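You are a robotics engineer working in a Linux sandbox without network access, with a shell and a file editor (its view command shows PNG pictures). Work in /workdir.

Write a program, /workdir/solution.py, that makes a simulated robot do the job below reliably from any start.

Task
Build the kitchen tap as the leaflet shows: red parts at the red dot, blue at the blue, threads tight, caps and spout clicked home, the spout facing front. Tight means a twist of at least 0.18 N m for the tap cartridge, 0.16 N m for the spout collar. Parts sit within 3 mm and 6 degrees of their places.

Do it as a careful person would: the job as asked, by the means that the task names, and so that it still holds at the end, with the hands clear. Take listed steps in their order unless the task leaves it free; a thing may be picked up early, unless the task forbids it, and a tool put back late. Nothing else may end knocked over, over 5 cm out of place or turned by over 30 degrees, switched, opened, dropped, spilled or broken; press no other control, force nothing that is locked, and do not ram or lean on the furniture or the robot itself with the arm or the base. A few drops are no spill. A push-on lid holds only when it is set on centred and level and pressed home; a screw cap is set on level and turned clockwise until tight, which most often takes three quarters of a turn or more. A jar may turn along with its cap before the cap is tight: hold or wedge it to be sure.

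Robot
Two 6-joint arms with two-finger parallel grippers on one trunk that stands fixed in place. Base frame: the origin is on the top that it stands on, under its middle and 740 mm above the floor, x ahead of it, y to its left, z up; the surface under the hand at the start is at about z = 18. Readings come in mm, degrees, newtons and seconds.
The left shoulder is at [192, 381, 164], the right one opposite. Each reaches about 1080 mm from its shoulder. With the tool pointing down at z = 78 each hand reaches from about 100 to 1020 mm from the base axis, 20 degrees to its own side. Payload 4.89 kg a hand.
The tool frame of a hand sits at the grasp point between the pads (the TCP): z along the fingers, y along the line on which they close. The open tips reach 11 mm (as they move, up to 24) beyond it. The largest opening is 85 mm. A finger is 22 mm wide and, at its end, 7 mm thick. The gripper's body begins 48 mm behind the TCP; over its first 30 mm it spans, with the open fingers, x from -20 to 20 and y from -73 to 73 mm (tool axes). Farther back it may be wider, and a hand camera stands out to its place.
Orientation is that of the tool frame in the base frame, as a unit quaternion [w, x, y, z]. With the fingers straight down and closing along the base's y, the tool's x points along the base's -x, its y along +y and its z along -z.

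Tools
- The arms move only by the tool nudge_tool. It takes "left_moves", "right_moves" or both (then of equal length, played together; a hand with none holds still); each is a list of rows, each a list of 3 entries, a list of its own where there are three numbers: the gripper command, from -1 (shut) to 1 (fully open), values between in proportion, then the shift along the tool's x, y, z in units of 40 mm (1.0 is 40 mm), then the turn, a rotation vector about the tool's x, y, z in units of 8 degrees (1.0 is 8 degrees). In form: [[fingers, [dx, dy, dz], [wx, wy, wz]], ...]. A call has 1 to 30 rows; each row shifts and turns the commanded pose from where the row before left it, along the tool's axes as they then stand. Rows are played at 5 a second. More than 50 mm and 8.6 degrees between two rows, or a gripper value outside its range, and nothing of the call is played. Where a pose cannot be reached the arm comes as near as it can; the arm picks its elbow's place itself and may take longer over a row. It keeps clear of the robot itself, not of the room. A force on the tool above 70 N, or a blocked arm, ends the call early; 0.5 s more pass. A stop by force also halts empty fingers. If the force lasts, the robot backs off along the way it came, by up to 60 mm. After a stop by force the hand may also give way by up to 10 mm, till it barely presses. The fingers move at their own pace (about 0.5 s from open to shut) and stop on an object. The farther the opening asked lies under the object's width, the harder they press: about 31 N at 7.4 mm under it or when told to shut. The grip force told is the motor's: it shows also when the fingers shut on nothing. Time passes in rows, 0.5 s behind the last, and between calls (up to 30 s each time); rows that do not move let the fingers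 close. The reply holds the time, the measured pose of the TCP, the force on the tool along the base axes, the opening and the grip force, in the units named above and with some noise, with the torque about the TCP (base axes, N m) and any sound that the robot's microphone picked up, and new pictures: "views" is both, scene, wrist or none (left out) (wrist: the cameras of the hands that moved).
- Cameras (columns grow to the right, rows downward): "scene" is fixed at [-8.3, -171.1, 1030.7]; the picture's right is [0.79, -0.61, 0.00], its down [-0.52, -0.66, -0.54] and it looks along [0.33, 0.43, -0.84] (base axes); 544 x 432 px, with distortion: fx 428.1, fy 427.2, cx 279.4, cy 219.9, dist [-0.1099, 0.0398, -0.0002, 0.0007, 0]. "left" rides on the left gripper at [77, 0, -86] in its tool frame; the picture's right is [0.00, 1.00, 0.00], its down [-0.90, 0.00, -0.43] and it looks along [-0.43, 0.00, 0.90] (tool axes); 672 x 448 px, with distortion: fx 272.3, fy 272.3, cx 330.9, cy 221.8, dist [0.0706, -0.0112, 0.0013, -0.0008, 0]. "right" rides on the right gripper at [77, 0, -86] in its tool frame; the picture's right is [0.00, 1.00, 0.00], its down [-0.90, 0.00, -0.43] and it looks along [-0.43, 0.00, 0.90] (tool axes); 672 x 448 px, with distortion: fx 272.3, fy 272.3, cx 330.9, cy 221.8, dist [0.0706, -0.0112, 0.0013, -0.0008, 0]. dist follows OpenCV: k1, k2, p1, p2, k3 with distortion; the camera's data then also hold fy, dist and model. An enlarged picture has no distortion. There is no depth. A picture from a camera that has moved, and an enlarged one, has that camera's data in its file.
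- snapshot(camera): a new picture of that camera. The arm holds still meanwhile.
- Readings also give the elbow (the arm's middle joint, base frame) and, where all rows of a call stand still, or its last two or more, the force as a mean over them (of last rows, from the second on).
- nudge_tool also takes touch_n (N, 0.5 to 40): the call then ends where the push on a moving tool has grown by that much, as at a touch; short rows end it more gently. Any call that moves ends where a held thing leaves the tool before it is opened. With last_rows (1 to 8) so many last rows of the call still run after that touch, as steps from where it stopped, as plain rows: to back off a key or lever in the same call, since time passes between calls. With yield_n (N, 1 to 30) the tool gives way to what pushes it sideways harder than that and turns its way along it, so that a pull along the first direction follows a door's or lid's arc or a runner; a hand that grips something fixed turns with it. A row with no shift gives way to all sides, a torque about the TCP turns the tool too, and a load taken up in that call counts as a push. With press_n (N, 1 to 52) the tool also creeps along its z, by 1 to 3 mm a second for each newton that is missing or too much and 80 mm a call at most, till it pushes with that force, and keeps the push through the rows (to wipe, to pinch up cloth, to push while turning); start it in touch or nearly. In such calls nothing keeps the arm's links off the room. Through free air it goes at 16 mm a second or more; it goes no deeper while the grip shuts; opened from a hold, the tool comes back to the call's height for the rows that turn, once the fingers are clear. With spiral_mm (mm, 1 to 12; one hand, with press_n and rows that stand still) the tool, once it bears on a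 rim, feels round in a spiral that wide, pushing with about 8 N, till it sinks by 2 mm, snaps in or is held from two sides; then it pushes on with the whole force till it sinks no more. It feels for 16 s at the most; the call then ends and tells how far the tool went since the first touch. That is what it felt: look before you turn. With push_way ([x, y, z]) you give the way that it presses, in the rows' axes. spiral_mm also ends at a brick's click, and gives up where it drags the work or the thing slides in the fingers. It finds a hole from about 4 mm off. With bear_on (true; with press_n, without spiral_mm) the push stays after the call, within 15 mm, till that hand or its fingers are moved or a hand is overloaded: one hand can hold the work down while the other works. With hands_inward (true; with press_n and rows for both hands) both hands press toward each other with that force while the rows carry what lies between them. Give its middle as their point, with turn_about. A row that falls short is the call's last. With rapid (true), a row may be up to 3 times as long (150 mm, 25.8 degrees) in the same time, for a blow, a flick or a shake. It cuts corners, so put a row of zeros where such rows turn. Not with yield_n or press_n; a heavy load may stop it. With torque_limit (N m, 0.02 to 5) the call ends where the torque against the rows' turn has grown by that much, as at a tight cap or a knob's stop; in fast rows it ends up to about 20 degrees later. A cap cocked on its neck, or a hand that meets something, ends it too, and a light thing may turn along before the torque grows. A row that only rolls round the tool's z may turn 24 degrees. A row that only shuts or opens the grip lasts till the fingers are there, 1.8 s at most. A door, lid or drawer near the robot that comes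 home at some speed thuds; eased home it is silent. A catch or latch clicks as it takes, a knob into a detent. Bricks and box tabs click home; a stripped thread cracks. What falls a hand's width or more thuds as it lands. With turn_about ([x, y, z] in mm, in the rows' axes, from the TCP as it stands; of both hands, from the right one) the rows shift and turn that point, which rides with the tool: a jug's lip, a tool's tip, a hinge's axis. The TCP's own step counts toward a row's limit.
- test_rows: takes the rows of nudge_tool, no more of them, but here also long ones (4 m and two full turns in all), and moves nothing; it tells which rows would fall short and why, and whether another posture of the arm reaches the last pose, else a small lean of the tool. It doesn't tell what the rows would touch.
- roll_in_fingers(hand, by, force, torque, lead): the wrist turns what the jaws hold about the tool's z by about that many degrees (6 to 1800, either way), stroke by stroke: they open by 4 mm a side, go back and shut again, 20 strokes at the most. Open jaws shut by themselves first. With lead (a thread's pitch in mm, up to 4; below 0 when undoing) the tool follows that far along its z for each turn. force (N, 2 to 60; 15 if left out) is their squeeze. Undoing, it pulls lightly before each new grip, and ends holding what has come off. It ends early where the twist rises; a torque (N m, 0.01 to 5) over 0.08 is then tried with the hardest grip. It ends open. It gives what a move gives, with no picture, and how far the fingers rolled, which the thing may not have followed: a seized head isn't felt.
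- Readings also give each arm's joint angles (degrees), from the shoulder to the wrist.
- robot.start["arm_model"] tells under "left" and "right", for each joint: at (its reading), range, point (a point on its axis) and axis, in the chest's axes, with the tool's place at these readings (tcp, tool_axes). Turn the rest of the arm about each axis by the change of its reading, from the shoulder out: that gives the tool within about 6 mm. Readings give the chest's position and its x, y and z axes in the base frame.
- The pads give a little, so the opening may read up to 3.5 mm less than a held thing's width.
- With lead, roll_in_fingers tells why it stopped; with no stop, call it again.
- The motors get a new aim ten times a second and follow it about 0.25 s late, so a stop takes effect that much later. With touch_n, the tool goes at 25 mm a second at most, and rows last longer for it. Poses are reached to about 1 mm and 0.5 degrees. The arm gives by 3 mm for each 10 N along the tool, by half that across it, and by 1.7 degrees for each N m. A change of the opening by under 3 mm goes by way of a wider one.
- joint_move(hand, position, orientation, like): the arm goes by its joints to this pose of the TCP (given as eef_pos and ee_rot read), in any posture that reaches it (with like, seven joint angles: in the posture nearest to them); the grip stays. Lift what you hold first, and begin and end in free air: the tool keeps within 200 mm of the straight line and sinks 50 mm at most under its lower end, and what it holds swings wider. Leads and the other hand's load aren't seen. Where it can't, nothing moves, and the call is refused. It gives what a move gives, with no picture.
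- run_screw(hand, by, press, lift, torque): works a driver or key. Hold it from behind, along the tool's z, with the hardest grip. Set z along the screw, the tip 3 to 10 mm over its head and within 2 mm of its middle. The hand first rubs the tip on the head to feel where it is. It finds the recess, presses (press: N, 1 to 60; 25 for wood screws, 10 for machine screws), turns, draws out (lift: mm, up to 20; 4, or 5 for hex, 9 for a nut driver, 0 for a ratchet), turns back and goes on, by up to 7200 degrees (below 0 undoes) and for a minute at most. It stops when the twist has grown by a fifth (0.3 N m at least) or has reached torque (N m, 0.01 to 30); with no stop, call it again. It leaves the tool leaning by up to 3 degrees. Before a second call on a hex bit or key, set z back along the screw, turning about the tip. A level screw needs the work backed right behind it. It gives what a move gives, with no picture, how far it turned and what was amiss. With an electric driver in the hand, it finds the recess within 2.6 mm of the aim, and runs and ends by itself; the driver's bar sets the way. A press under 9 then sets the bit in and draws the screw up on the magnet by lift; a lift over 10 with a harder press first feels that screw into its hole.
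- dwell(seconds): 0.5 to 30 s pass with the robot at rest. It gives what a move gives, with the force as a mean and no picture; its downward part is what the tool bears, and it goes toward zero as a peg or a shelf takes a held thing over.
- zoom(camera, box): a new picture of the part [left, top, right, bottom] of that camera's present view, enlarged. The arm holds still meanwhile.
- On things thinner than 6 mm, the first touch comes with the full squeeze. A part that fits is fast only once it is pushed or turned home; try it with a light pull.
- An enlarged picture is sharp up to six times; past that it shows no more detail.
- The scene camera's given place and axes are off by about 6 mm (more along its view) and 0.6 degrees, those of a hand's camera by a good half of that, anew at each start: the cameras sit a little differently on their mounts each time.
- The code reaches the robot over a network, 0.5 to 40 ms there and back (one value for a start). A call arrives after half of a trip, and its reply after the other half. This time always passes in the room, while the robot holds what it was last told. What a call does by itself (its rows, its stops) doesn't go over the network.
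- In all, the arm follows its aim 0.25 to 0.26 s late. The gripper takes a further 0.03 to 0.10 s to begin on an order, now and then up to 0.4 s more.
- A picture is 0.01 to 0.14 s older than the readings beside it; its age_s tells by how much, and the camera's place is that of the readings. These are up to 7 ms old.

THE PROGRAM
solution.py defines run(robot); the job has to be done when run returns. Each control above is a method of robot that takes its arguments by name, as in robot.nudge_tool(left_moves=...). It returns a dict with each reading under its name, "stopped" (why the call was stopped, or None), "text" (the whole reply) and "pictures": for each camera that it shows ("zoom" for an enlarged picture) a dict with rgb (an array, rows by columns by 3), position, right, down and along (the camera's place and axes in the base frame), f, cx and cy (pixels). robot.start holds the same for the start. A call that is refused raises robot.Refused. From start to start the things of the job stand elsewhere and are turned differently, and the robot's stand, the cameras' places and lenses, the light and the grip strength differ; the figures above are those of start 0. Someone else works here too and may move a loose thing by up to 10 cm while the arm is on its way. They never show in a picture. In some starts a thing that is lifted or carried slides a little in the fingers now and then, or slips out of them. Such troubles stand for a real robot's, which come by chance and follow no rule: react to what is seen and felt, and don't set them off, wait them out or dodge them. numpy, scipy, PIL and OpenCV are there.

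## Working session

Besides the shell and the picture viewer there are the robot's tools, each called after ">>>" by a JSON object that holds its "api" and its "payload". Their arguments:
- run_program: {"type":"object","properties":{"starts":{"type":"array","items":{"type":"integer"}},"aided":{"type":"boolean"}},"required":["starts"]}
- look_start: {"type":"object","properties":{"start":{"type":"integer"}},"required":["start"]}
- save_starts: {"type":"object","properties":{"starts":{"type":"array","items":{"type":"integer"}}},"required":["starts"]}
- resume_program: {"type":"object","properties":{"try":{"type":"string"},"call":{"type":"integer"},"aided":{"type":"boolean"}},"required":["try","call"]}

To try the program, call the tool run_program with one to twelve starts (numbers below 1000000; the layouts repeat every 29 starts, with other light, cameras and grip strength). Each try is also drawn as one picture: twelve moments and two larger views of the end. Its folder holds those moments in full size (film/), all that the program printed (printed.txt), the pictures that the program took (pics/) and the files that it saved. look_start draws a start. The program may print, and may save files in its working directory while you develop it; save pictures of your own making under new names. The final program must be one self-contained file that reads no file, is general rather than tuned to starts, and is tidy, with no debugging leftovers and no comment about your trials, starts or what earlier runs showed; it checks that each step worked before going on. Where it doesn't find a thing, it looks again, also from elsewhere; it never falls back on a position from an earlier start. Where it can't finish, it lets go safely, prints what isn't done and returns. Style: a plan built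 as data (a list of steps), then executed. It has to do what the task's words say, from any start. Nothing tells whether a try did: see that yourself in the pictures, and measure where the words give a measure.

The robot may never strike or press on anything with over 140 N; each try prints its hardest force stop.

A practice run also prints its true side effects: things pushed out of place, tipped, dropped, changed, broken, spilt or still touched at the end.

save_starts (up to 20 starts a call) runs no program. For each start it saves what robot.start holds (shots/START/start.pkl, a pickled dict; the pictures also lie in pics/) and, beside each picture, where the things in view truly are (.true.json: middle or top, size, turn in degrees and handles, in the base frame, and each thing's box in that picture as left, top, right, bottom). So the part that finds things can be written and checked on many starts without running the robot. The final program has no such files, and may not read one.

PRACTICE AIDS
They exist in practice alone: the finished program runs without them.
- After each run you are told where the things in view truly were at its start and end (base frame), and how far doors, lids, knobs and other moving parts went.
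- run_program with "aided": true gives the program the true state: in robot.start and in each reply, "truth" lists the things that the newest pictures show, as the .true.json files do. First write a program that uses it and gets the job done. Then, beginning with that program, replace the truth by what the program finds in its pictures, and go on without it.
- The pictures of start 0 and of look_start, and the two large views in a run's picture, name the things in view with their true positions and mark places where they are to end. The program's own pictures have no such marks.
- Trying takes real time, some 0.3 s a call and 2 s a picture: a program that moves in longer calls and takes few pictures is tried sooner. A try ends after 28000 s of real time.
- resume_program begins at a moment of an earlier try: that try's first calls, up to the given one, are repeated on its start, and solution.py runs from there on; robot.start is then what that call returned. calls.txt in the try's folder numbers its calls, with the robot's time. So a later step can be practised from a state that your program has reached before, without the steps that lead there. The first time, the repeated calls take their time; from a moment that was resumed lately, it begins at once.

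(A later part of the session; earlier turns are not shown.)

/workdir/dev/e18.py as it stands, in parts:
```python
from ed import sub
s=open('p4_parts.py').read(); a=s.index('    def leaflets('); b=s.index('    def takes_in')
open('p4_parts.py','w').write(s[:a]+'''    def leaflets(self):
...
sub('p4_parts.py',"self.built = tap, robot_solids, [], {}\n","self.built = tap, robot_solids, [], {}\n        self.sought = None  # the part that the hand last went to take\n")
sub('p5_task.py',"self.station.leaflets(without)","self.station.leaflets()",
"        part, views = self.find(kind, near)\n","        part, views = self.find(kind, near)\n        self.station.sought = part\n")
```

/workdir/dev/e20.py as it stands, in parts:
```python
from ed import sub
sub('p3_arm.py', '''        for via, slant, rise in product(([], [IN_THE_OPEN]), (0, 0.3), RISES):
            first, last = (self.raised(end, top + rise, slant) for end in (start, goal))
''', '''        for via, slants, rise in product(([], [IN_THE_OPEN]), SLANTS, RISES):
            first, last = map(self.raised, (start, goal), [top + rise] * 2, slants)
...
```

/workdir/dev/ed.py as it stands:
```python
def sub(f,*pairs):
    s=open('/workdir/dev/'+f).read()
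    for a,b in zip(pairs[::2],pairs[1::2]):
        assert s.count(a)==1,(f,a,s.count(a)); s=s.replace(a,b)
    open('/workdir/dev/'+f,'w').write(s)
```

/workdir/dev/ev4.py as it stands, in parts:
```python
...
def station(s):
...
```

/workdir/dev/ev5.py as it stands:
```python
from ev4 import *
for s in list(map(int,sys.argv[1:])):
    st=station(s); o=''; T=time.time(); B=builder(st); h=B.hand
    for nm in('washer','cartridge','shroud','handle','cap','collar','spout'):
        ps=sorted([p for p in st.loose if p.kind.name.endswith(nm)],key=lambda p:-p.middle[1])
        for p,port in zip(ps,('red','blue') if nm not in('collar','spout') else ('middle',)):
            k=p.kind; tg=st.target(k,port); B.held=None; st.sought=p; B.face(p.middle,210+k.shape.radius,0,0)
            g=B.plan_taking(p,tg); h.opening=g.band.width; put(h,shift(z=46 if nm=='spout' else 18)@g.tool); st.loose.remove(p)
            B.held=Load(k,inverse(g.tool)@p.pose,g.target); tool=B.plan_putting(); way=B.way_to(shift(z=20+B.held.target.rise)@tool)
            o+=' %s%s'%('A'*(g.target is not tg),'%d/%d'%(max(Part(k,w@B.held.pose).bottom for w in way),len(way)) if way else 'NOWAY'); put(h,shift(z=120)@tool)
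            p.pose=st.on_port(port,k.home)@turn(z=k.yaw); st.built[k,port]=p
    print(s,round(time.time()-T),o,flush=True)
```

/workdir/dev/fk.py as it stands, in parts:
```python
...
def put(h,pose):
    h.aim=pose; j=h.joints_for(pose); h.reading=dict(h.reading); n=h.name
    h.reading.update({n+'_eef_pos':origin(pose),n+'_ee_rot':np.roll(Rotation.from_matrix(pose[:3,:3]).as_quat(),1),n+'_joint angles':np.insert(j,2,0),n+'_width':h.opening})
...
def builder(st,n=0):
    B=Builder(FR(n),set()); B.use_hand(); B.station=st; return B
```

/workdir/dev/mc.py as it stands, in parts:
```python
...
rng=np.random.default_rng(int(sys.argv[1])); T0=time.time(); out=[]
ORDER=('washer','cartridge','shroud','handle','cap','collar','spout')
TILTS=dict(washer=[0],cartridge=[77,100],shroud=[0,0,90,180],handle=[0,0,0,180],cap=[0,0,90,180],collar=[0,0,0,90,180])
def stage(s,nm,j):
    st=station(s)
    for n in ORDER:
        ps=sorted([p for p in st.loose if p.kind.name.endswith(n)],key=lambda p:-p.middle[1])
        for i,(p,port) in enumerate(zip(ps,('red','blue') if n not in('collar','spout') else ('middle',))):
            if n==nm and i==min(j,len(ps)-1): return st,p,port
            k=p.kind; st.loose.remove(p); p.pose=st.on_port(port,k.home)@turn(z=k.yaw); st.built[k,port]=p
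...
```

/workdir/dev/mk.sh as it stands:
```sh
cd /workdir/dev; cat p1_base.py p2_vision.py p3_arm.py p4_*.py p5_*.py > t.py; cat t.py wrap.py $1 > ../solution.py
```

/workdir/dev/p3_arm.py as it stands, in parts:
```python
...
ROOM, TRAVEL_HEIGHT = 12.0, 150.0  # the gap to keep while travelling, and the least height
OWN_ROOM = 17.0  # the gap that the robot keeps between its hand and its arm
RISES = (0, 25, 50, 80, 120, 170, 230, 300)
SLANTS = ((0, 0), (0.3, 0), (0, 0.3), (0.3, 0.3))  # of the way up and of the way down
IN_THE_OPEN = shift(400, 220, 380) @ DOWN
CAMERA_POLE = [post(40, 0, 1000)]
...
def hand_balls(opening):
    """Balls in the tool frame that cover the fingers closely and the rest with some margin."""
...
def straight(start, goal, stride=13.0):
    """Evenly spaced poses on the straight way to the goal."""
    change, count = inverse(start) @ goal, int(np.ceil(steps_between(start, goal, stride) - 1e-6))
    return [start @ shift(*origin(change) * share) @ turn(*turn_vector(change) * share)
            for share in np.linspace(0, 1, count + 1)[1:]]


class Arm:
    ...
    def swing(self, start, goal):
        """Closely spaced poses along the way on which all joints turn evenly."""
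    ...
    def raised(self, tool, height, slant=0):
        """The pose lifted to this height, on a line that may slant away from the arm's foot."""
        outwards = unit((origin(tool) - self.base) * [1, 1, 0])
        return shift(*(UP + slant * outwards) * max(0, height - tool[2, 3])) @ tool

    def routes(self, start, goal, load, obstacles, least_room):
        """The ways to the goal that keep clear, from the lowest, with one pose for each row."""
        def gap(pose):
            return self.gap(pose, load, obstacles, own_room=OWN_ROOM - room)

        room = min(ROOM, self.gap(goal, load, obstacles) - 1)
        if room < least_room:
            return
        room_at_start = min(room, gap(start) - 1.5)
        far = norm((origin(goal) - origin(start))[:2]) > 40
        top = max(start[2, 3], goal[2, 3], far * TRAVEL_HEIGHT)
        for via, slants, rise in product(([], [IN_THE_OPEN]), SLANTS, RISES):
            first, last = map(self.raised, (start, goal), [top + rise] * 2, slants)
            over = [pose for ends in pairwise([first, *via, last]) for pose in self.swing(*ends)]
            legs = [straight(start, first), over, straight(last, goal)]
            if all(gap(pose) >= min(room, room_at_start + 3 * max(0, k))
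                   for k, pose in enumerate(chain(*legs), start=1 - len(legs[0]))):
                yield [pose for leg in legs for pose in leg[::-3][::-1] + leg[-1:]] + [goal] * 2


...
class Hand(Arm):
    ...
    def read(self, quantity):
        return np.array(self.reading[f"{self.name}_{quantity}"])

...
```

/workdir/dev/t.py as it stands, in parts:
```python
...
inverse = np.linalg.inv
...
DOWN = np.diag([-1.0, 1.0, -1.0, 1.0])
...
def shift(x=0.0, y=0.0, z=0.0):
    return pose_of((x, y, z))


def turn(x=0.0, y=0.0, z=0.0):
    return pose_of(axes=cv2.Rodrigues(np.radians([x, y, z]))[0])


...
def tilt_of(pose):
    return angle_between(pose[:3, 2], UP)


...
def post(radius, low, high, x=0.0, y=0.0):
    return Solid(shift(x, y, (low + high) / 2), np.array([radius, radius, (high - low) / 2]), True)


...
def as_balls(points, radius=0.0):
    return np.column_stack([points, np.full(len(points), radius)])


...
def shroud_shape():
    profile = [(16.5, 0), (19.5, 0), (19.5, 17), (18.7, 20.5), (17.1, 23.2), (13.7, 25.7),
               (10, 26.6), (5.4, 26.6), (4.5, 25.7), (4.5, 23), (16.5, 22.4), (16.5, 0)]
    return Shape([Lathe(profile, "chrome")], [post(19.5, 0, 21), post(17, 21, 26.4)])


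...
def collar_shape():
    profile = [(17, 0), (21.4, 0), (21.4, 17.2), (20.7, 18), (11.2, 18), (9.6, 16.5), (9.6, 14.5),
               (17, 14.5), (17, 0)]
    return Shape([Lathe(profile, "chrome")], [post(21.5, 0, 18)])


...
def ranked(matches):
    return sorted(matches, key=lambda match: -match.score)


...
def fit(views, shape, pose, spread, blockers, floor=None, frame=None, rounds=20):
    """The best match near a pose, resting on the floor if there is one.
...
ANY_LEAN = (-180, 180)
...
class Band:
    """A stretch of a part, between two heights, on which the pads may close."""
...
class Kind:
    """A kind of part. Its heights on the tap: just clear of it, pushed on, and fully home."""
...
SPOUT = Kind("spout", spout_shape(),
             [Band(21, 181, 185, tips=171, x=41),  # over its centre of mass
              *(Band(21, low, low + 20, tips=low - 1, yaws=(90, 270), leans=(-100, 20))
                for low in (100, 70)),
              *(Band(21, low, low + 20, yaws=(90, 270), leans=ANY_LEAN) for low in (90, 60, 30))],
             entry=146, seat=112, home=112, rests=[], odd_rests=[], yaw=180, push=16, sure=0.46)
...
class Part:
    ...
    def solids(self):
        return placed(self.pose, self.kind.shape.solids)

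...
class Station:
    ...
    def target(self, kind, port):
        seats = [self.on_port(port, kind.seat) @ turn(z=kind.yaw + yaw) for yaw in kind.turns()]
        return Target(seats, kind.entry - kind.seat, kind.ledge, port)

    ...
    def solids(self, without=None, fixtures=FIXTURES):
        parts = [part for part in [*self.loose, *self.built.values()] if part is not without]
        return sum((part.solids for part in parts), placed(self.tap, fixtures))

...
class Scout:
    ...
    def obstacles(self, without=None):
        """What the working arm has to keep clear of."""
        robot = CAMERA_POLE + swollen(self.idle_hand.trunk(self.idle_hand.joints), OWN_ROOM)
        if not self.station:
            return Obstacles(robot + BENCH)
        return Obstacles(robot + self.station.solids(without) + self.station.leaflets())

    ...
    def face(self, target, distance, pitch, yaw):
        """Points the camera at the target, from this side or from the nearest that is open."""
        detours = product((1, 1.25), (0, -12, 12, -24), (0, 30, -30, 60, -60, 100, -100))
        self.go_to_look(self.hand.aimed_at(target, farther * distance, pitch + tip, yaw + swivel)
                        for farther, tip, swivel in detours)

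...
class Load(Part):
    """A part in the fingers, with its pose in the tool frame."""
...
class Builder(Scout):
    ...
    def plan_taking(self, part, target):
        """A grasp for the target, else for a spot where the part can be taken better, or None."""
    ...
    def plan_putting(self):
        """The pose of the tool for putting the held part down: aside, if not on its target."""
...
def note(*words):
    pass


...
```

```bash
cd /workdir/dev; export OMP_NUM_THREADS=1; cat fk.py; cat > g4.py <<'E'
from mc import *
s=13
st,p,port=stage(s,'cartridge',1); B=builder(st); h=B.hand; k=p.kind; tg=st.target(k,port); B.face(p.middle,250,0,0)
g=B.plan_taking(p,tg); h.opening=g.band.width; put(h,shift(z=18)@g.tool); st.loose.remove(p); B.held=Load(k,inverse(g.tool)@p.pose,g.target)
print(g.band, g.target is tg, g.cost, tilt_of(g.tool), tilt_of(p.pose))
tool=B.plan_putting(); goal=shift(z=20+B.held.target.rise)@tool
load=np.vstack([hand_balls(round(h.width)),as_balls(B.held.hull)]); ob=B.obstacles()
print(h.width, len(list(h.routes(h.aim,goal,load,ob,.1))))
room=min(ROOM,h.gap(goal,load,ob)-1); print(room)
gap=lambda q:h.gap(q,load,ob,OWN_ROOM-room)
print('start',gap(h.aim))
for sl in SLANTS:
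  for z in (200,260):
    a,b=h.raised(h.aim,z,sl[0]),h.raised(goal,z,sl[1])
    for leg in (straight(h.aim,a),h.swing(a,b),straight(b,goal)): print(sl,z,np.array([gap(q) for q in leg]).round(1))
E
python3 g4.py 0
```

```text
from ev import *
class FR:
    class Refused(Exception): pass
    def __init__(s,n): s.start=pickle.load(open(f'/workdir/shots/{n}/start.pkl','rb'))
def put(h,pose):
    h.aim=pose; j=h.joints_for(pose); h.reading=dict(h.reading); n=h.name
    h.reading.update({n+'_eef_pos':origin(pose),n+'_ee_rot':np.roll(Rotation.from_matrix(pose[:3,:3]).as_quat(),1),n+'_joint angles':np.insert(j,2,0),n+'_width':h.opening})
Hand.reaches=lambda s,p:True
Hand.follow=lambda s,p,**k:put(s,p[-1])
def builder(st,n=0):
    B=Builder(FR(n),set()); B.use_hand(); B.station=st; return B
Band(width=8, low=52, high=62, tips=44.5, yaws=(0,), leans=(-100, 100), x=0, squeeze=8, bite=4, graze=0) True 27.669632597478664 159.99999999968514 0.00011459665254114654
8.0 0
12.0
start 12.37439549305293
(0, 0) 200 [13.1 18.2 13.   8.9  5.6  3.1  1.2 -0.1 -1. ]
(0, 0) 200 [ 2.1  6.5 12.  18.5 25.  25.  25.  25.  25.  25.  25.  25.  25.  25.  25.  25.  25.  25.  25.  25.  25.  25.  25.  25. ]
(0, 0) 200 [20.]
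(0, 0) 260 [13.1 18.3 13.1  9.   5.7  3.2  1.3 -0.1 -0.9 -1.3 -1.3 -1.  -0.3  0.7]
(0, 0) 260 [ 3.3  7.2 12.3 18.3 24.9 25.  25.  25.  25.  25.  25.  25.  25.  25.  25.  25.  25.  25.  25.  25.  25.  25.  25.  25. ]
(0, 0) 260 [25. 25. 25. 25. 25. 20.]
(0.3, 0) 200 [10.5 17.9 25.  25.  25.  25.  25.  25.  25. ]
(0.3, 0) 200 [25.  25.  25.  25.  25.  25.  25.  25.  25.  25.  25.  25.  25.  25.  24.5 23.7 23.4 23.9 25.  25.  25.  25.  25. ]
(0.3, 0) 200 [20.]
(0.3, 0) 260 [10.4 17.7 25.  25.  25.  25.  25.  25.  25.  25.  25.  25.  25.  25. ]
(0.3, 0) 260 [25. 25. 25. 25. 25. 25. 25. 25. 25. 25. 25. 25. 25. 25. 25. 25. 25. 25. 25. 25. 25. 25.]
(0.3, 0) 260 [25. 25. 25. 25. 25. 20.]
(0, 0.3) 200 [13.1 18.2 13.   8.9  5.6  3.1  1.2 -0.1 -1. ]
(0, 0.3) 200 [ 2.1  6.6 12.2 18.7 25.  25.  25.  25.  25.  25.  25.  25.  25.  25.  25.  25.  25.  25.  25.  25.  25.  25.  25.  25. ]
(0, 0.3) 200 [20.]
(0, 0.3) 260 [13.1 18.3 13.1  9.   5.7  3.2  1.3 -0.1 -0.9 -1.3 -1.3 -1.  -0.3  0.7]
(0, 0.3) 260 [ 3.6  7.7 12.8 18.7 25.  25.  25.  25.  25.  25.  25.  25.  25.  25.  25.  25.  25.  25.  25.  25.  25.  25.  25.  25.  25.  25. ]
(0, 0.3) 260 [25. 25. 25. 25. 25. 20.]
(0.3, 0.3) 200 [10.5 17.9 25.  25.  25.  25.  25.  25.  25. ]
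(0.3, 0.3) 200 [25.  25.  25.  25.  25.  25.  25.  25.  25.  25.  25.  25.  25.  25.  24.4 23.8 23.4 23.8 25.  25.  25.  25.  25. ]
(0.3, 0.3) 200 [20.]
(0.3, 0.3) 260 [10.4 17.7 25.  25.  25.  25.  25.  25.  25.  25.  25.  25.  25.  25. ]
(0.3, 0.3) 260 [25. 25. 25. 25. 25. 25. 25. 25. 25. 25. 25. 25. 25. 25. 25. 25. 25. 25. 25. 25. 25. 25. 25. 25.]
(0.3, 0.3) 260 [25. 25. 25. 25. 25. 20.]
```

```bash
cd /workdir/dev; export OMP_NUM_THREADS=1; cat > e21.py <<'E'
from ed import sub
sub('p3_arm.py', '''        for via, slants, rise in product(([], [IN_THE_OPEN]), SLANTS, RISES):
            first, last = map(self.raised, (start, goal), [top + rise] * 2, slants)
''','''        for via, slant, rise in product(([], [IN_THE_OPEN]), (0, 0.3), RISES):
            first, last = (self.raised(end, top + rise, slant) for end in (start, goal))
''',  '''SLANTS = ((0, 0), (0.3, 0), (0, 0.3), (0.3, 0.3))  # of the way up and of the way down
''','', 'room_at_start = min(room, gap(start) - 1.5)','room_at_start = min(room, 0.75 * ROOM, gap(start) - 2)')
E
python3 e21.py; sh mk.sh; (python3 ev5.py 13 16 22 26 28 0 1 2 3 4 5 6 7 8 > o1.txt &  python3 ev5.py 9 10 11 12 14 15 17 18 19 20 21 23 24 25 27 > o2.txt; wait); cat o1.txt o2.txt
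```

```text
13 23  129/13 130/13 123/14 125/15 182/12 182/11 184/12 186/12 180/12 183/14 131/11 177/39
16 18  128/27 129/13 128/15 124/18 179/11 179/12 180/12 180/18 184/12 182/12 129/11 164/26
22 18  138/11 129/13 187/28 127/16 185/12 181/11 182/16 188/13 299/34 180/11 187/18 163/26
26 25  128/29 129/13 123/21 A242/40 182/11 181/11 179/12 184/12 182/12 179/11 161/14 163/26
28 29  129/13 130/13 123/15 A204/34 181/12 182/12 187/13 188/13 180/27 183/11 180/17 177/39
0 14  128/29 129/13 130/22 124/14 184/12 179/28 180/12 181/14 182/11 179/13 133/10 163/26
1 18  129/13 130/13 133/29 130/19 182/11 182/11 185/12 186/12 182/11 181/12 133/11 177/39
2 21  129/13 130/13 156/38 123/15 185/12 179/10 185/15 183/12 179/12 181/14 132/10 177/39
3 17  128/29 129/13 123/21 125/14 179/11 181/11 183/13 189/14 184/12 179/12 154/13 163/26
4 18  129/13 130/13 126/14 123/21 180/12 182/11 187/13 184/27 180/12 184/12 133/11 177/39
5 15  128/29 129/13 123/12 136/13 180/12 179/36 183/13 180/11 182/11 179/21 161/14 163/26
6 20  128/29 129/13 133/12 132/14 185/12 180/12 179/12 184/12 179/35 179/11 184/15 163/26
7 15  128/27 129/13 123/13 128/15 182/12 180/11 180/12 184/12 189/18 179/18 161/13 164/26
8 23  129/13 130/13 123/14 123/26 179/30 184/12 186/14 182/15 180/13 179/11 131/10 177/39
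9 17  128/29 129/13 127/20 123/13 187/14 183/12 183/13 184/13 181/11 179/12 154/13 163/26
10 25  129/13 130/13 158/31 125/15 182/15 184/12 179/26 186/12 182/12 179/12 157/13 177/39
11 16  128/29 129/13 158/38 137/13 185/12 179/11 179/19 182/14 185/12 179/17 132/10 163/26
12 18  128/29 129/13 123/13 123/14 181/29 192/15 180/12 186/18 179/11 180/12 131/10 163/26
14 15  128/29 129/13 124/13 126/16 181/12 180/13 179/22 181/11 182/12 179/13 160/13 163/26
15 16  129/13 130/13 123/16 180/11 183/14 186/12 179/17 180/12 184/12 179/17 177/39
17 15  129/13 130/13 125/13 125/18 184/12 179/12 181/21 186/13 180/29 179/20 133/12 177/39
18 14  139/11 129/13 123/13 131/14 192/16 182/12 182/18 188/13 182/20 179/11 178/17 164/26
19 15  128/29 129/13 158/28 133/15 181/30 180/28 180/14 180/16 181/16 160/13 163/26
20 16  128/27 129/13 124/14 198/31 181/11 181/11 186/32 181/12 184/12 179/12 179/17 164/26
21 13  128/29 129/13 123/13 124/12 186/13 181/11 182/14 184/17 181/16 183/17 163/26
23 18  128/29 129/13 158/38 128/13 179/10 179/12 183/24 188/16 182/12 179/11 160/13 163/26
24 17  129/13 130/13 123/15 181/12 182/11 182/19 179/15 180/28 186/20 132/12 177/39
25 18  128/29 129/13 123/15 180/12 179/13 183/24 180/13 181/11 179/12 133/11 163/26
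27 16  128/29 129/13 123/13 139/14 181/12 180/11 180/12 179/14 184/12 180/12 182/17 163/26
```

```bash
cd /workdir/dev; cat p2_vision.py; grep -v 'note(' t.py | awk 'length>100{print NR": "length": "$0}'
```

```text
# ---------------------------------------------------------------------------------------------
# Finding shapes in pictures
# ---------------------------------------------------------------------------------------------

DIRECTIONS, STEPS_PER_PIXEL = 12, 4

Sketch = namedtuple("Sketch", "edges tangents faces colours share")
Match = namedtuple("Match", "score pose floor", defaults=[None])


def colour_shares(tints):
    """For each known colour, how surely each pixel has it."""
    misfits = [(tints[..., 0] - r) ** 2 + (tints[..., 1] - b) ** 2 for r, b in TINTS.values()]
    return softmax(np.array(misfits) / -0.012, axis=0)


def edge_distances(rgb):
    """By direction, row and column: the steps to the nearest faint and the nearest strong edge."""
    levels = 500 * np.log(rgb + 80)
    across, down = (cv2.Sobel(levels, -1, *order).astype(np.int16) for order in ((1, 0), (0, 1)))
    faint = max(20, 2.2 * np.percentile(np.hypot(across, down).max(2), 35))
    distances = np.empty((DIRECTIONS, *rgb.shape[:2], 2), np.uint8)
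    for strength, limit in enumerate((faint, 75)):
        edges = np.nonzero(cv2.Canny(across, down, limit, 1.7 * limit, L2gradient=True))
        runs = down[edges] - 1j * across[edges]
        direction = np.angle((runs ** 2).sum(1)) / (2 * np.pi) * DIRECTIONS
        for k in range(DIRECTIONS):
            blank = np.ones(rgb.shape[:2], np.uint8)
            blank[edges] = np.abs(wrapped(direction - k, DIRECTIONS)) > 1.2
            steps = STEPS_PER_PIXEL * cv2.distanceTransform(blank, cv2.DIST_L2, 5)
            distances[k, ..., strength] = steps.round().clip(0, 255)
    return distances


class View:
    """An enlarged picture from a hand camera."""

    def __init__(self, picture, cast, tool, mount, arm_solids):
        rgb = cv2.GaussianBlur(picture["rgb"].astype(np.float32), (0, 0), 1.0)
        self.tints = np.log((rgb[..., ::2] + 8) / (rgb[..., 1:2] + 8)) - cast
        self.colour_shares, self.edge_distances = colour_shares(self.tints), edge_distances(rgb)
        self.size = np.array(rgb.shape[1::-1])
        self.focal, self.centre = picture["f"], np.array([picture["cx"], picture["cy"]]) - 0.5
        self.tool, self.camera, self.arm_solids = tool, tool @ mount, arm_solids
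        self.eye = origin(self.camera)

    def project(self, points):
        local = (points - self.eye) @ self.camera[:3, :3]
        return local[..., :2] / np.maximum(local[..., 2:], 1) * self.focal + self.centre

    def on_level(self, pixels, height):
        """The points at this height that are seen at these pixels."""
        rays = np.column_stack([(pixels - self.centre) / self.focal, np.ones(len(pixels))])
        rays = rays @ self.camera[:3, :3].T
        return self.eye + rays * (height - self.eye[2]) / rays[:, 2:]

    def frames(self, points):
        pixels = self.project(points)
        return np.all((pixels > 0) & (pixels < self.size - 1), axis=-1)

    def sample(self, layers, which, pixels):
        columns, rows = np.moveaxis(np.clip(pixels + 0.5, 0, self.size - 1).astype(int), -1, 0)
        return layers[which, rows, columns]

    def cast(self, points, colour):
        """How far the picture's tints are off, judging by points that mostly have this colour."""
        tints = self.sample(self.tints[None], 0, self.project(points[self.frames(points)]))
        return np.median(tints, axis=0) - np.float32(TINTS[colour])

    def sketch(self, shape, pose, blockers=None, detail=14):
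        """What this view would show of the shape, in the shape's frame."""
        eye, spacing = carry(inverse(pose), self.eye), min(shape.radius, 40) / detail
        edges, tangents = shape.edges(eye, spacing)
        faces, colours = shape.faces(eye, 2.5 * spacing)
        points = carry(pose, np.vstack([edges, faces]))
        shown = np.ones(len(points), bool)
        if blockers is not None and len(points):
            hidden = Obstacles(blockers + self.arm_solids).hide(points, self.eye)
            shown = self.frames(points) & ~hidden
        on_edge, on_face = np.split(shown, [len(edges)])
        return Sketch(edges[on_edge], tangents[on_edge], faces[on_face], colours[on_face],
                      on_edge.sum() / max(len(edges), 1))

    def agreement(self, sketch, poses, tolerance):
        """How well edges and colours agree with the picture, from 0 to 1, for each pose."""
        if len(sketch.edges) < 8 or not len(sketch.faces):
            return np.zeros((2, len(poses)))
        edges, ahead, faces = (
            self.project(points @ poses[:, :3, :3].swapaxes(1, 2) + poses[:, None, :3, 3])
            for points in (sketch.edges, sketch.edges + sketch.tangents, sketch.faces))
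        runs = ahead - edges
        direction = np.round(np.arctan2(runs[..., 1], runs[..., 0]) / np.pi * DIRECTIONS)
        misses = self.sample(self.edge_distances, direction.astype(int) % DIRECTIONS, edges)
        reach = max(1.2, tolerance * self.focal / norm(origin(poses[0]) - self.eye))
        return np.array([(1 / (1 + (misses / (STEPS_PER_PIXEL * reach)) ** 2)).mean((1, 2)),
                         self.sample(self.colour_shares, sketch.colours, faces).mean(1)])

    def likeness(self, shape, poses, blockers=None):
        """Rough scores for poses of the shape that differ by short shifts only."""
        sketch = self.sketch(shape, poses.mean(0), blockers, detail=8)
        edges, colours = self.agreement(sketch, poses, shape.leeway)
        return edges * np.minimum(1, 0.3 + colours)


def ranked(matches):
    return sorted(matches, key=lambda match: -match.score)


def mismatch(shape, pose, other):
    """How far the shape's axis in one pose is from its axis in the other, at the worse end."""
    ends = shape.middle + np.outer([-1, 1], UP) * shape.radius
    return norm(carry(pose, ends) - carry(other, ends), axis=1).max()


def distinct(shape, matches, apart):
    """The matches from the best on, without those that are much like a better one."""
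    given = []
    for match in ranked(matches):
        if all(mismatch(shape, match.pose, other) > apart for other in given):
            given.append(match.pose)
            yield match


def shifted(pose, offsets):
    poses = np.tile(pose, (len(offsets), 1, 1))
    poses[:, :3, 3] += offsets
    return poses


def rate(views, shape, pose, blockers):
    """How well the pictures show the shape in this pose, from 0 to 1."""
    sketches = [view.sketch(shape, pose, blockers) for view in views]
    edges, colours = sum(sketch.share * view.agreement(sketch, pose[None], 0.6)[:, 0]
                         for view, sketch in zip(views, sketches))
    seen = max(0.3, sum(sketch.share for sketch in sketches))
    return edges / seen * min(1, 0.3 + 2 * colours / seen)


def fit(views, shape, pose, spread, blockers, floor=None, frame=None, rounds=20):
    """The best match near a pose, resting on the floor if there is one.

    The pose may be off by the spread: three shifts along the frame's axes, three turns about them.
    """
    frame = pose_of(carry(pose, shape.middle)) if frame is None else frame

    def varied(changes):
        turns = np.tile(np.eye(4), (len(changes), 1, 1))
        turns[:, :3, :3] = Rotation.from_rotvec(changes[:, 3:], degrees=True).as_matrix()
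        poses = frame @ turns @ inverse(frame) @ pose
        if floor is not None:
            poses[:, 2, 3] = floor - (poses[:, 2, :3] @ shape.hull.T).min(1)
        poses[:, :3, 3] += changes[:, :3] @ frame[:3, :3].T
        return poses

    random = np.random.default_rng(0)
    best, scatter = np.zeros((1, 6)), np.diag(spread)
    for k, tolerance in enumerate(np.geomspace(0.6 * max(*spread[:3], 1), 0.15, rounds)):
        if k % 3 == 0:
            sketches = [view.sketch(shape, varied(best)[0], blockers) for view in views]
        changes = best + random.normal(size=(120, len(scatter))) @ scatter
        poses, weights = varied(changes), np.array([1, min(0.6, tolerance / 4)])
        scores = sum(sketch.share * weights @ view.agreement(sketch, poses, tolerance)
                     for view, sketch in zip(views, sketches))
        scores -= 0.003 * ((changes / np.maximum(spread, 1e-6)) ** 2).sum(1)
        leaders = changes[np.argsort(-scores)[:14]]
        best, scatter = leaders.mean(0, keepdims=True), (leaders - best) / np.sqrt(len(leaders))
    found = varied(best)[0]
    return Match(rate(views, shape, found, blockers), found, floor)


def fit_any(views, shape, guesses, scatter, blockers):
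    """The best match near any of many guesses, whose places may be off by the scatter."""
    offsets, rough = np.random.default_rng(0).normal(size=(250, 3)) * scatter, []
    for poses in (shifted(guess, offsets) for guess in guesses):
        scores = sum(view.likeness(shape, poses, blockers) for view in views)
        rough.append(Match(scores.max(), poses[scores.argmax()].copy()))
    return ranked(fit(views, shape, match.pose, shape.spread, blockers)
                  for match in islice(distinct(shape, rough, shape.leeway), 6))[0]


def fit_either_way(views, shape, pose, blockers):
    """The match near the pose or near its upside-down twin, whichever explains more edges."""
    def evidence(match):
        edges = sum(len(view.sketch(shape, match.pose, blockers).edges) for view in views)
        return edges * match.score ** 4

    twins = [shape.centred(carry(pose, shape.middle), pose @ turn(y=flip)) for flip in (0, 180)]
    return max((fit(views, shape, twin, shape.spread / 2, blockers) for twin in twins), key=evidence)


def likely_pixels(view, shape):
    """A grid of the pixels that have the shape's colours and edges of all directions near them."""
    per_mm = view.focal / view.eye[2]
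    stride, reach = max(1, round(1.1 * shape.leeway * per_mm)), shape.radius * per_mm
    likely = view.edge_distances[:, ::stride, ::stride, 0].max(0) < 1.1 * STEPS_PER_PIXEL * reach
    for colour in shape.colours:
        share = view.colour_shares[colour, ::stride, ::stride]
        likely &= cv2.GaussianBlur(share, (0, 0), reach / stride / 2.5) > 0.1 / len(shape.colours)
    return np.argwhere(likely)[:, ::-1] * stride


def scan(view, shape, rests, floors, station):
    """Rough matches for the shape lying, turned like one of the rests, on one of the floors."""
    pixels = likely_pixels(view, shape)

    @cache
    def tiles(floor, height):
        places = view.on_level(pixels, height)
        places = places[station.may_rest(places, floor)]
        return [places[np.all(places // 70 == tile, axis=1)]
                for tile in np.unique(places // 70, axis=0)]

    for rest, floor in product(rests, floors):
        pose = shape.set_down(rest, floor)
        middle = carry(pose, shape.middle)
        for places in tiles(floor, round(middle[2], 1)):
            poses = shifted(pose, places - middle)
            scores = view.likeness(shape, poses)
            for k in np.argsort(-scores)[:40]:
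                if scores[k] > 0.3:
                    yield Match(scores[k], poses[k].copy(), floor)


def search(views, shape, rests, floors, station, most):
    """The best matches of the shape anywhere in the views, in different poses."""
    rough = [match for view in views for match in scan(view, shape, rests, floors, station)]
    taken, matches = Obstacles(station.solids(fixtures=UPRIGHTS + DECK)), []
    for _, pose, floor in islice(distinct(shape, rough, shape.radius / 2), 12 * most):
        if len(matches) < most and taken.gap(as_balls(carry(pose, shape.hull))) > -3 * shape.leeway:
            seen_in = [view for view in views if view.frames(carry(pose, shape.middle))]
            sway = abs(pose[2, 2]) < 0.999
            spread = shape.spread * [1, 1, 0, 0.6 * sway, 0.6 * sway, 0.6]
            matches.append(fit(seen_in or views, shape, pose, spread, station.solids(), floor,
                               rounds=12))
    return ranked(matches)


def spots(view, colour, height):
    """Where the patches of a colour lie, if they are at this height."""
    per_mm = view.focal / (view.eye[2] - height)
    mask = (view.colour_shares[COLOURS.index(colour)] > 0.5).astype(np.uint8)
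    mask = cv2.morphologyEx(mask, cv2.MORPH_CLOSE, np.ones([2 * round(2 * per_mm) + 1] * 2))
    _, _, stats, centres = cv2.connectedComponentsWithStats(mask)
    areas = stats[1:, cv2.CC_STAT_AREA] / per_mm ** 2
    return view.on_level(centres[1:], height)[(areas > 50) & (areas < 2500)]


def crossing(views, colour, near):
    """The point on the first view's line of sight to near at which all views show the colour."""
    line = near + np.outer(np.linspace(-0.05, 0.25, 100), views[0].eye - near)
    shares = [view.sample(view.colour_shares, COLOURS.index(colour), view.project(line))
              for view in views]
    return softmax(8 * sum(shares)) @ line


def spot_tap(view):
    """Rough poses of the tap, from its two dots and the brass thread behind them."""
    for red, blue, thread in product(spots(view, "red", DOT_TOP), spots(view, "blue", DOT_TOP),
                                     spots(view, "brass", THREAD_TOP - 5)):
        between = shift(*(red + blue) / 2) @ turn(z=heading(red - blue) - 90)
        tap = between @ shift(DOT_OFFSET, 0, -DOT_TOP)
        misfit = abs(norm(red - blue) - 2 * PORT_OFFSET) + norm((thread - origin(tap))[:2])
        if misfit < 18:
            yield Match(-misfit, tap)


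def solve_mount(sightings, mount, tap):
    """The camera's pose on the hand and the tap's pose that explain (tool, landmark, ray) best."""
    def corrected(values):
        return (mount @ shift(*values[:3]) @ turn(*values[3:6]),
                tap @ shift(*values[6:9]) @ turn(z=values[9]))

    def misses(values):
        new_mount, new_tap = corrected(values)
        seen = [(carry(inverse(tool @ new_mount) @ new_tap, place), ray)
                for tool, place, ray in sightings]
        return np.array([point[:2] - ray * point[2] for point, ray in seen])

    likely = np.array([6, 6, 6, 0.6, 0.6, 0.6, 30, 30, 2, 5])
    values = least_squares(lambda v: np.r_[misses(v).ravel() / 0.15, v / likely], np.zeros(10),
                           loss="soft_l1").x
    return *corrected(values), norm(misses(values), axis=1)
627: 101:     return max((fit(views, shape, twin, shape.spread / 2, blockers) for twin in twins), key=evidence)
795: 101:         self.foot = [post(78, 0, 25, *self.base[:2]), post(64, 0, self.base[2] + 70, *self.base[:2])]
1103: 101:     bands = [Band(23, 35, 42, tips=34), Band(8, 52, 62, tips=44.5), Band(30, 20, 22, leans=ANY_LEAN)]
1120: 101: SHROUD = Kind("shroud", shroud_shape(), [Band(39, 8, 17, tips=6.5), Band(39, 4, 14, leans=ANY_LEAN)],
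1127: 105: COLLAR = Kind("collar", collar_shape(), [Band(41.5, 9, 17, tips=7.5), Band(41.5, 4, 14, leans=ANY_LEAN)],
1395: 101: PARKING = {"left": shift(-260, 720, 420) @ turn(z=140) @ DOWN, "right": shift(300, -680, 420) @ DOWN}
1500: 101:         match = ranked(fit([view], SPOUT.shape, guess.pose, (4, 4, 1, 0.5, 0.5, 4), station.solids())
1527: 101:         """Looks over the work station for the parts that are not on the tap, and gives the views."""
1858: 102:         """Brings the open fingers straight down round a part on the tap, as if it had these poses."""
```

```bash
cd /workdir/dev; cat wrap.py; cat mk.sh; cat torture.py
```

```text
# ---- development wrapper ----
import pickle as _pk, time as _tm, traceback as _tb
_run = run
_S = {'clock': 0, 'n': 0, 'pics': 0}
def _f(w):
    if isinstance(w, np.ndarray): return str(np.round(w, 2).tolist()).replace(' ', '')
    if isinstance(w, (float, np.floating)): return '%.2f' % w
    return str(w)
def note(*words):
    with open('log.txt', 'a') as f: f.write('%d %.0f p%d ' % (_S['n'], _S['clock'], _S['pics'] - 1) + ' '.join(map(_f, words)) + '\n')
_ask, _look = Hand.ask, Hand.look
def _ask2(self, tool, **a):
    _S['n'] += 1
    try: r = _ask(self, tool, **a)
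    except Trouble as e: note('REFUSED', tool, e); raise
    _S['clock'] = r.get('clock', _S['clock']); h = self.name
    extra = [l for l in r['text'].split('\n') if not l.startswith(('left', 'right', 'chest', 'clock', 'stops so far'))]
    with open('trace.txt', 'a') as f:
        f.write('%d %.1f %s %s ' % (_S['n'], _S['clock'], tool, {k: (len(v) if 'moves' in k else v) for k, v in a.items() if k not in ('like', 'orientation', 'hand', 'position', 'push_way', 'camera', 'box')}) + ' '.join(str(r.get(h + '_' + k, '')).replace(' ', '') for k in ('eef_pos', 'ft_force', 'wrist_torque', 'width', 'grip_force', 'joint angles')) + ' ' + (str(extra)[:400] if tool != 'zoom' else '') + '\n')
    if tool == 'test_rows' and 'short' in r['text']: note('short', r['text'][:200].replace('\n', ' '))
    if 'heard' in r['text']: note([l for l in extra if 'heard' in l])
    if tool == 'zoom': _S['last'] = r
    return r
def _look2(self, points):
    v = _look(self, points); r = _S.pop('last'); p = dict(r['pictures']['zoom']); p['png'] = cv2.imencode('.png', p.pop('rgb'))[1]
    with open('views.pkl', 'ab') as f: _pk.dump(dict(picture=p, tool=v.tool, mount=self.mount, cast=self.cast, w=self.width, joints=self.joints, truth=r.get('truth'), n=_S['n']), f)
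    _S['pics'] += 1
    return v
Hand.ask, Hand.look = _ask2, _look2
_fit = fit
def fit(views, shape, pose, spread, blockers, *a, **k):
    m = _fit(views, shape, pose, spread, blockers, *a, **k)
    name = [q.name for q in SEARCH_ORDER + [SPOUT] if q.shape is shape]
    if name and k.get('rounds') != 12:
        with open('fits.pkl', 'ab') as f: _pk.dump(dict(pic=_S['pics'] - 1, nviews=len(views), kind=name[0], prior=pose, spread=spread, score=m.score, pose=m.pose), f)
    return m
def run(robot):
    t0 = _tm.process_time()
    try: _run(robot)
    finally: print('clock', _S['clock'], 'calls', _S['n'], 'pics', _S['pics'], 'cpu', round(_tm.process_time() - t0))
cd /workdir/dev; cat p1_base.py p2_vision.py p3_arm.py p4_*.py p5_*.py > t.py; cat t.py wrap.py $1 > ../solution.py
"""usage: torture.py '{start: (kinds to drop, steps to keep or None)}' -> builds solution.py"""
import sys,pickle,os
cfg=eval(sys.argv[1]); key={}
for s,c in cfg.items():
    p=pickle.load(open(f'/workdir/shots/{s}/start.pkl','rb')); key[(*p['left_eef_pos'],*p['right_eef_pos'],*(float(x) for x in p['pictures']['scene']['rgb'].mean((0,1))))]=(s,*c)
open('/workdir/dev/x_torture.py','w').write(f'_CFG={key!r}\n'+'''
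_run2, _go = run, Builder.go_before
def _go2(self, tool, stand):
    name = self.held and self.held.target.port and (self.held.kind.name.split()[-1][:4] + self.held.target.port[0])
    hit = [d for d in _S['drops'] if name and d[0] == name]
    way = hit and self.way_to(stand, onward=[tool])
    if not way: return _go(self, tool, stand)
    _S['drops'].remove(hit[0]); _, share, tip = hit[0]; h = self.hand
    h.follow(way[:max(1, int(share * len(way)))])
    for t in (tip, -tip):
        w = t and self.way_to(h.aim @ turn(y=t), least_room=6)
        if w: h.follow(w); break
    note('DROP', name, self.carried().middle, tilt_of(self.carried().pose))
    h.set_opening(min(85, h.width + 25))
    raise Trouble('dropped on purpose')
Builder.go_before = _go2
_bring = Builder.bring_over
def _bring2(self):
    tool = _bring(self); hit = [d for d in _S['drops'] if self.held.kind is WASHER and d[0] == 'skew' + (self.held.target.port or ' ')[0]]
    if hit:
        _S['drops'].remove(hit[0]); note('SKEW', hit[0]); self.hand.settle(shift(*hit[0][1:]) @ self.hand.aim)
    return tool
Builder.bring_over = _bring2
_carry_out = carry_out
def carry_out(builder, step):
    if not _carry_out(builder, step):
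        print('FAILED', step.title); builder.give_up()
        if step.arguments and step.arguments[0] in CARTRIDGE.values(): return False
    return True
def run(robot):
    global ATTEMPTS, carry_out
    p = robot.start; me = np.r_[p['left_eef_pos'], p['right_eef_pos'], p['pictures']['scene']['rgb'].mean((0, 1))]; s, _S['drops'], keep = _CFG[min(_CFG, key=lambda k: norm(me - k))]; print('torture', s, _S['drops'])
    ATTEMPTS = 3 if keep and 'spou' in keep else 4
    if keep:
        inner = carry_out
        carry_out = lambda b, st: inner(b, st) if not st.arguments or (st.title.startswith('fit') and st.arguments[0].name.split()[-1][:4] in keep) else True
    _run2(robot)
''')
os.system('sh /workdir/dev/mk.sh x_torture.py')
```

```bash
cd /workdir/dev; export OMP_NUM_THREADS=1; cat > e22.py <<'E'
from ed import sub
sub('p2_vision.py','''    return max((fit(views, shape, twin, shape.spread / 2, blockers) for twin in twins), key=evidence)
''','''    matches = [fit(views, shape, twin, shape.spread / 2, blockers) for twin in twins]
    return max(matches, key=evidence)
''')
sub('p3_arm.py','''        self.foot = [post(78, 0, 25, *self.base[:2]), post(64, 0, self.base[2] + 70, *self.base[:2])]
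''','''        x, y, z = self.base
        self.foot = [post(78, 0, 25, x, y), post(64, 0, z + 70, x, y)]
''')
sub('p4_parts.py','''    bands = [Band(23, 35, 42, tips=34), Band(8, 52, 62, tips=44.5), Band(30, 20, 22, leans=ANY_LEAN)]
''','''    bands = [Band(23, 35, 42, tips=34), Band(8, 52, 62, tips=44.5),
             Band(30, 20, 22, leans=ANY_LEAN)]
''','''SHROUD = Kind("shroud", shroud_shape(), [Band(39, 8, 17, tips=6.5), Band(39, 4, 14, leans=ANY_LEAN)],
''','''SHROUD = Kind("shroud", shroud_shape(),
              [Band(39, 8, 17, tips=6.5), Band(39, 4, 14, leans=ANY_LEAN)],
''','''COLLAR = Kind("collar", collar_shape(), [Band(41.5, 9, 17, tips=7.5), Band(41.5, 4, 14, leans=ANY_LEAN)],
''','''COLLAR = Kind("collar", collar_shape(),
              [Band(41.5, 9, 17, tips=7.5), Band(41.5, 4, 14, leans=ANY_LEAN)],
''')
sub('p5_task.py','''PARKING = {"left": shift(-260, 720, 420) @ turn(z=140) @ DOWN, "right": shift(300, -680, 420) @ DOWN}
''','''PARKING = {"left": shift(-260, 720, 420) @ turn(z=140) @ DOWN,
           "right": shift(300, -680, 420) @ DOWN}
''','''        match = ranked(fit([view], SPOUT.shape, guess.pose, (4, 4, 1, 0.5, 0.5, 4), station.solids())
''','''        spread = (4, 4, 1, 0.5, 0.5, 4)
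        match = ranked(fit([view], SPOUT.shape, guess.pose, spread, station.solids())
''','''"""Looks over the work station for the parts that are not on the tap, and gives the views."""''',
'''"""Looks all round for the parts that are not on the tap, and gives the views."""''',
'''"""Brings the open fingers straight down round a part on the tap, as if it had these poses."""''',
'''"""Brings the open fingers down round a part on the tap, as if it were on a seat."""''')
E
python3 e22.py; sh mk.sh
cat > fin.py <<'E'
"""builds the final file dev/final.py from t.py; 'python3 fin.py go' also installs it"""
import re,ast,sys,shutil,collections
s=open('/workdir/dev/t.py').read()
s=s.replace('def note(*words):\n    pass\n\n\n','')
s=''.join(l for l in s.splitlines(True) if not l.strip().startswith('note('))
assert 'note(' not in s
open('/workdir/dev/final.py','w').write(s)
t=ast.parse(s); print('lines',s.count('\n'),'long',[i for i,l in enumerate(s.splitlines(),1) if len(l)>100])
words=collections.Counter(re.findall(r'[A-Za-z_]\w*',re.sub(r'"""(.|\n)*?"""|#.*','',s)))
names=set()
for n in ast.walk(t):
    if isinstance(n,(ast.FunctionDef,ast.ClassDef)): names.add(n.name)
    elif isinstance(n,ast.Name) and isinstance(n.ctx,ast.Store): names.add(n.id)
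    elif isinstance(n,ast.Attribute) and isinstance(n.ctx,ast.Store): names.add(n.attr)
    elif isinstance(n,ast.alias): names.add(n.asname or n.name)
print('once',[n for n in names if words[n]<2])
for f in ast.walk(t):
    if isinstance(f,ast.FunctionDef):
        st={n.id for n in ast.walk(f) if isinstance(n,ast.Name) and isinstance(n.ctx,ast.Store)}|{a.arg for a in f.args.args}
        ld={n.id for n in ast.walk(f) if isinstance(n,ast.Name) and isinstance(n.ctx,ast.Load)}
        if st-ld-{'_','self'}: print('unused',f.name,st-ld-{'_','self'})
ats={n.attr for n in ast.walk(t) if isinstance(n,ast.Attribute) and isinstance(n.ctx,ast.Store)}-{n.attr for n in ast.walk(t) if isinstance(n,ast.Attribute) and isinstance(n.ctx,ast.Load)}
print('attrs never read',ats)
if sys.argv[1:]==['go']: shutil.copy('/workdir/dev/final.py','/workdir/solution.py')
E
python3 fin.py; python3 -c "import final; print(len(final.PLAN))"
```

```text
lines 2038 long []
once ['run']
attrs never read set()
18
```

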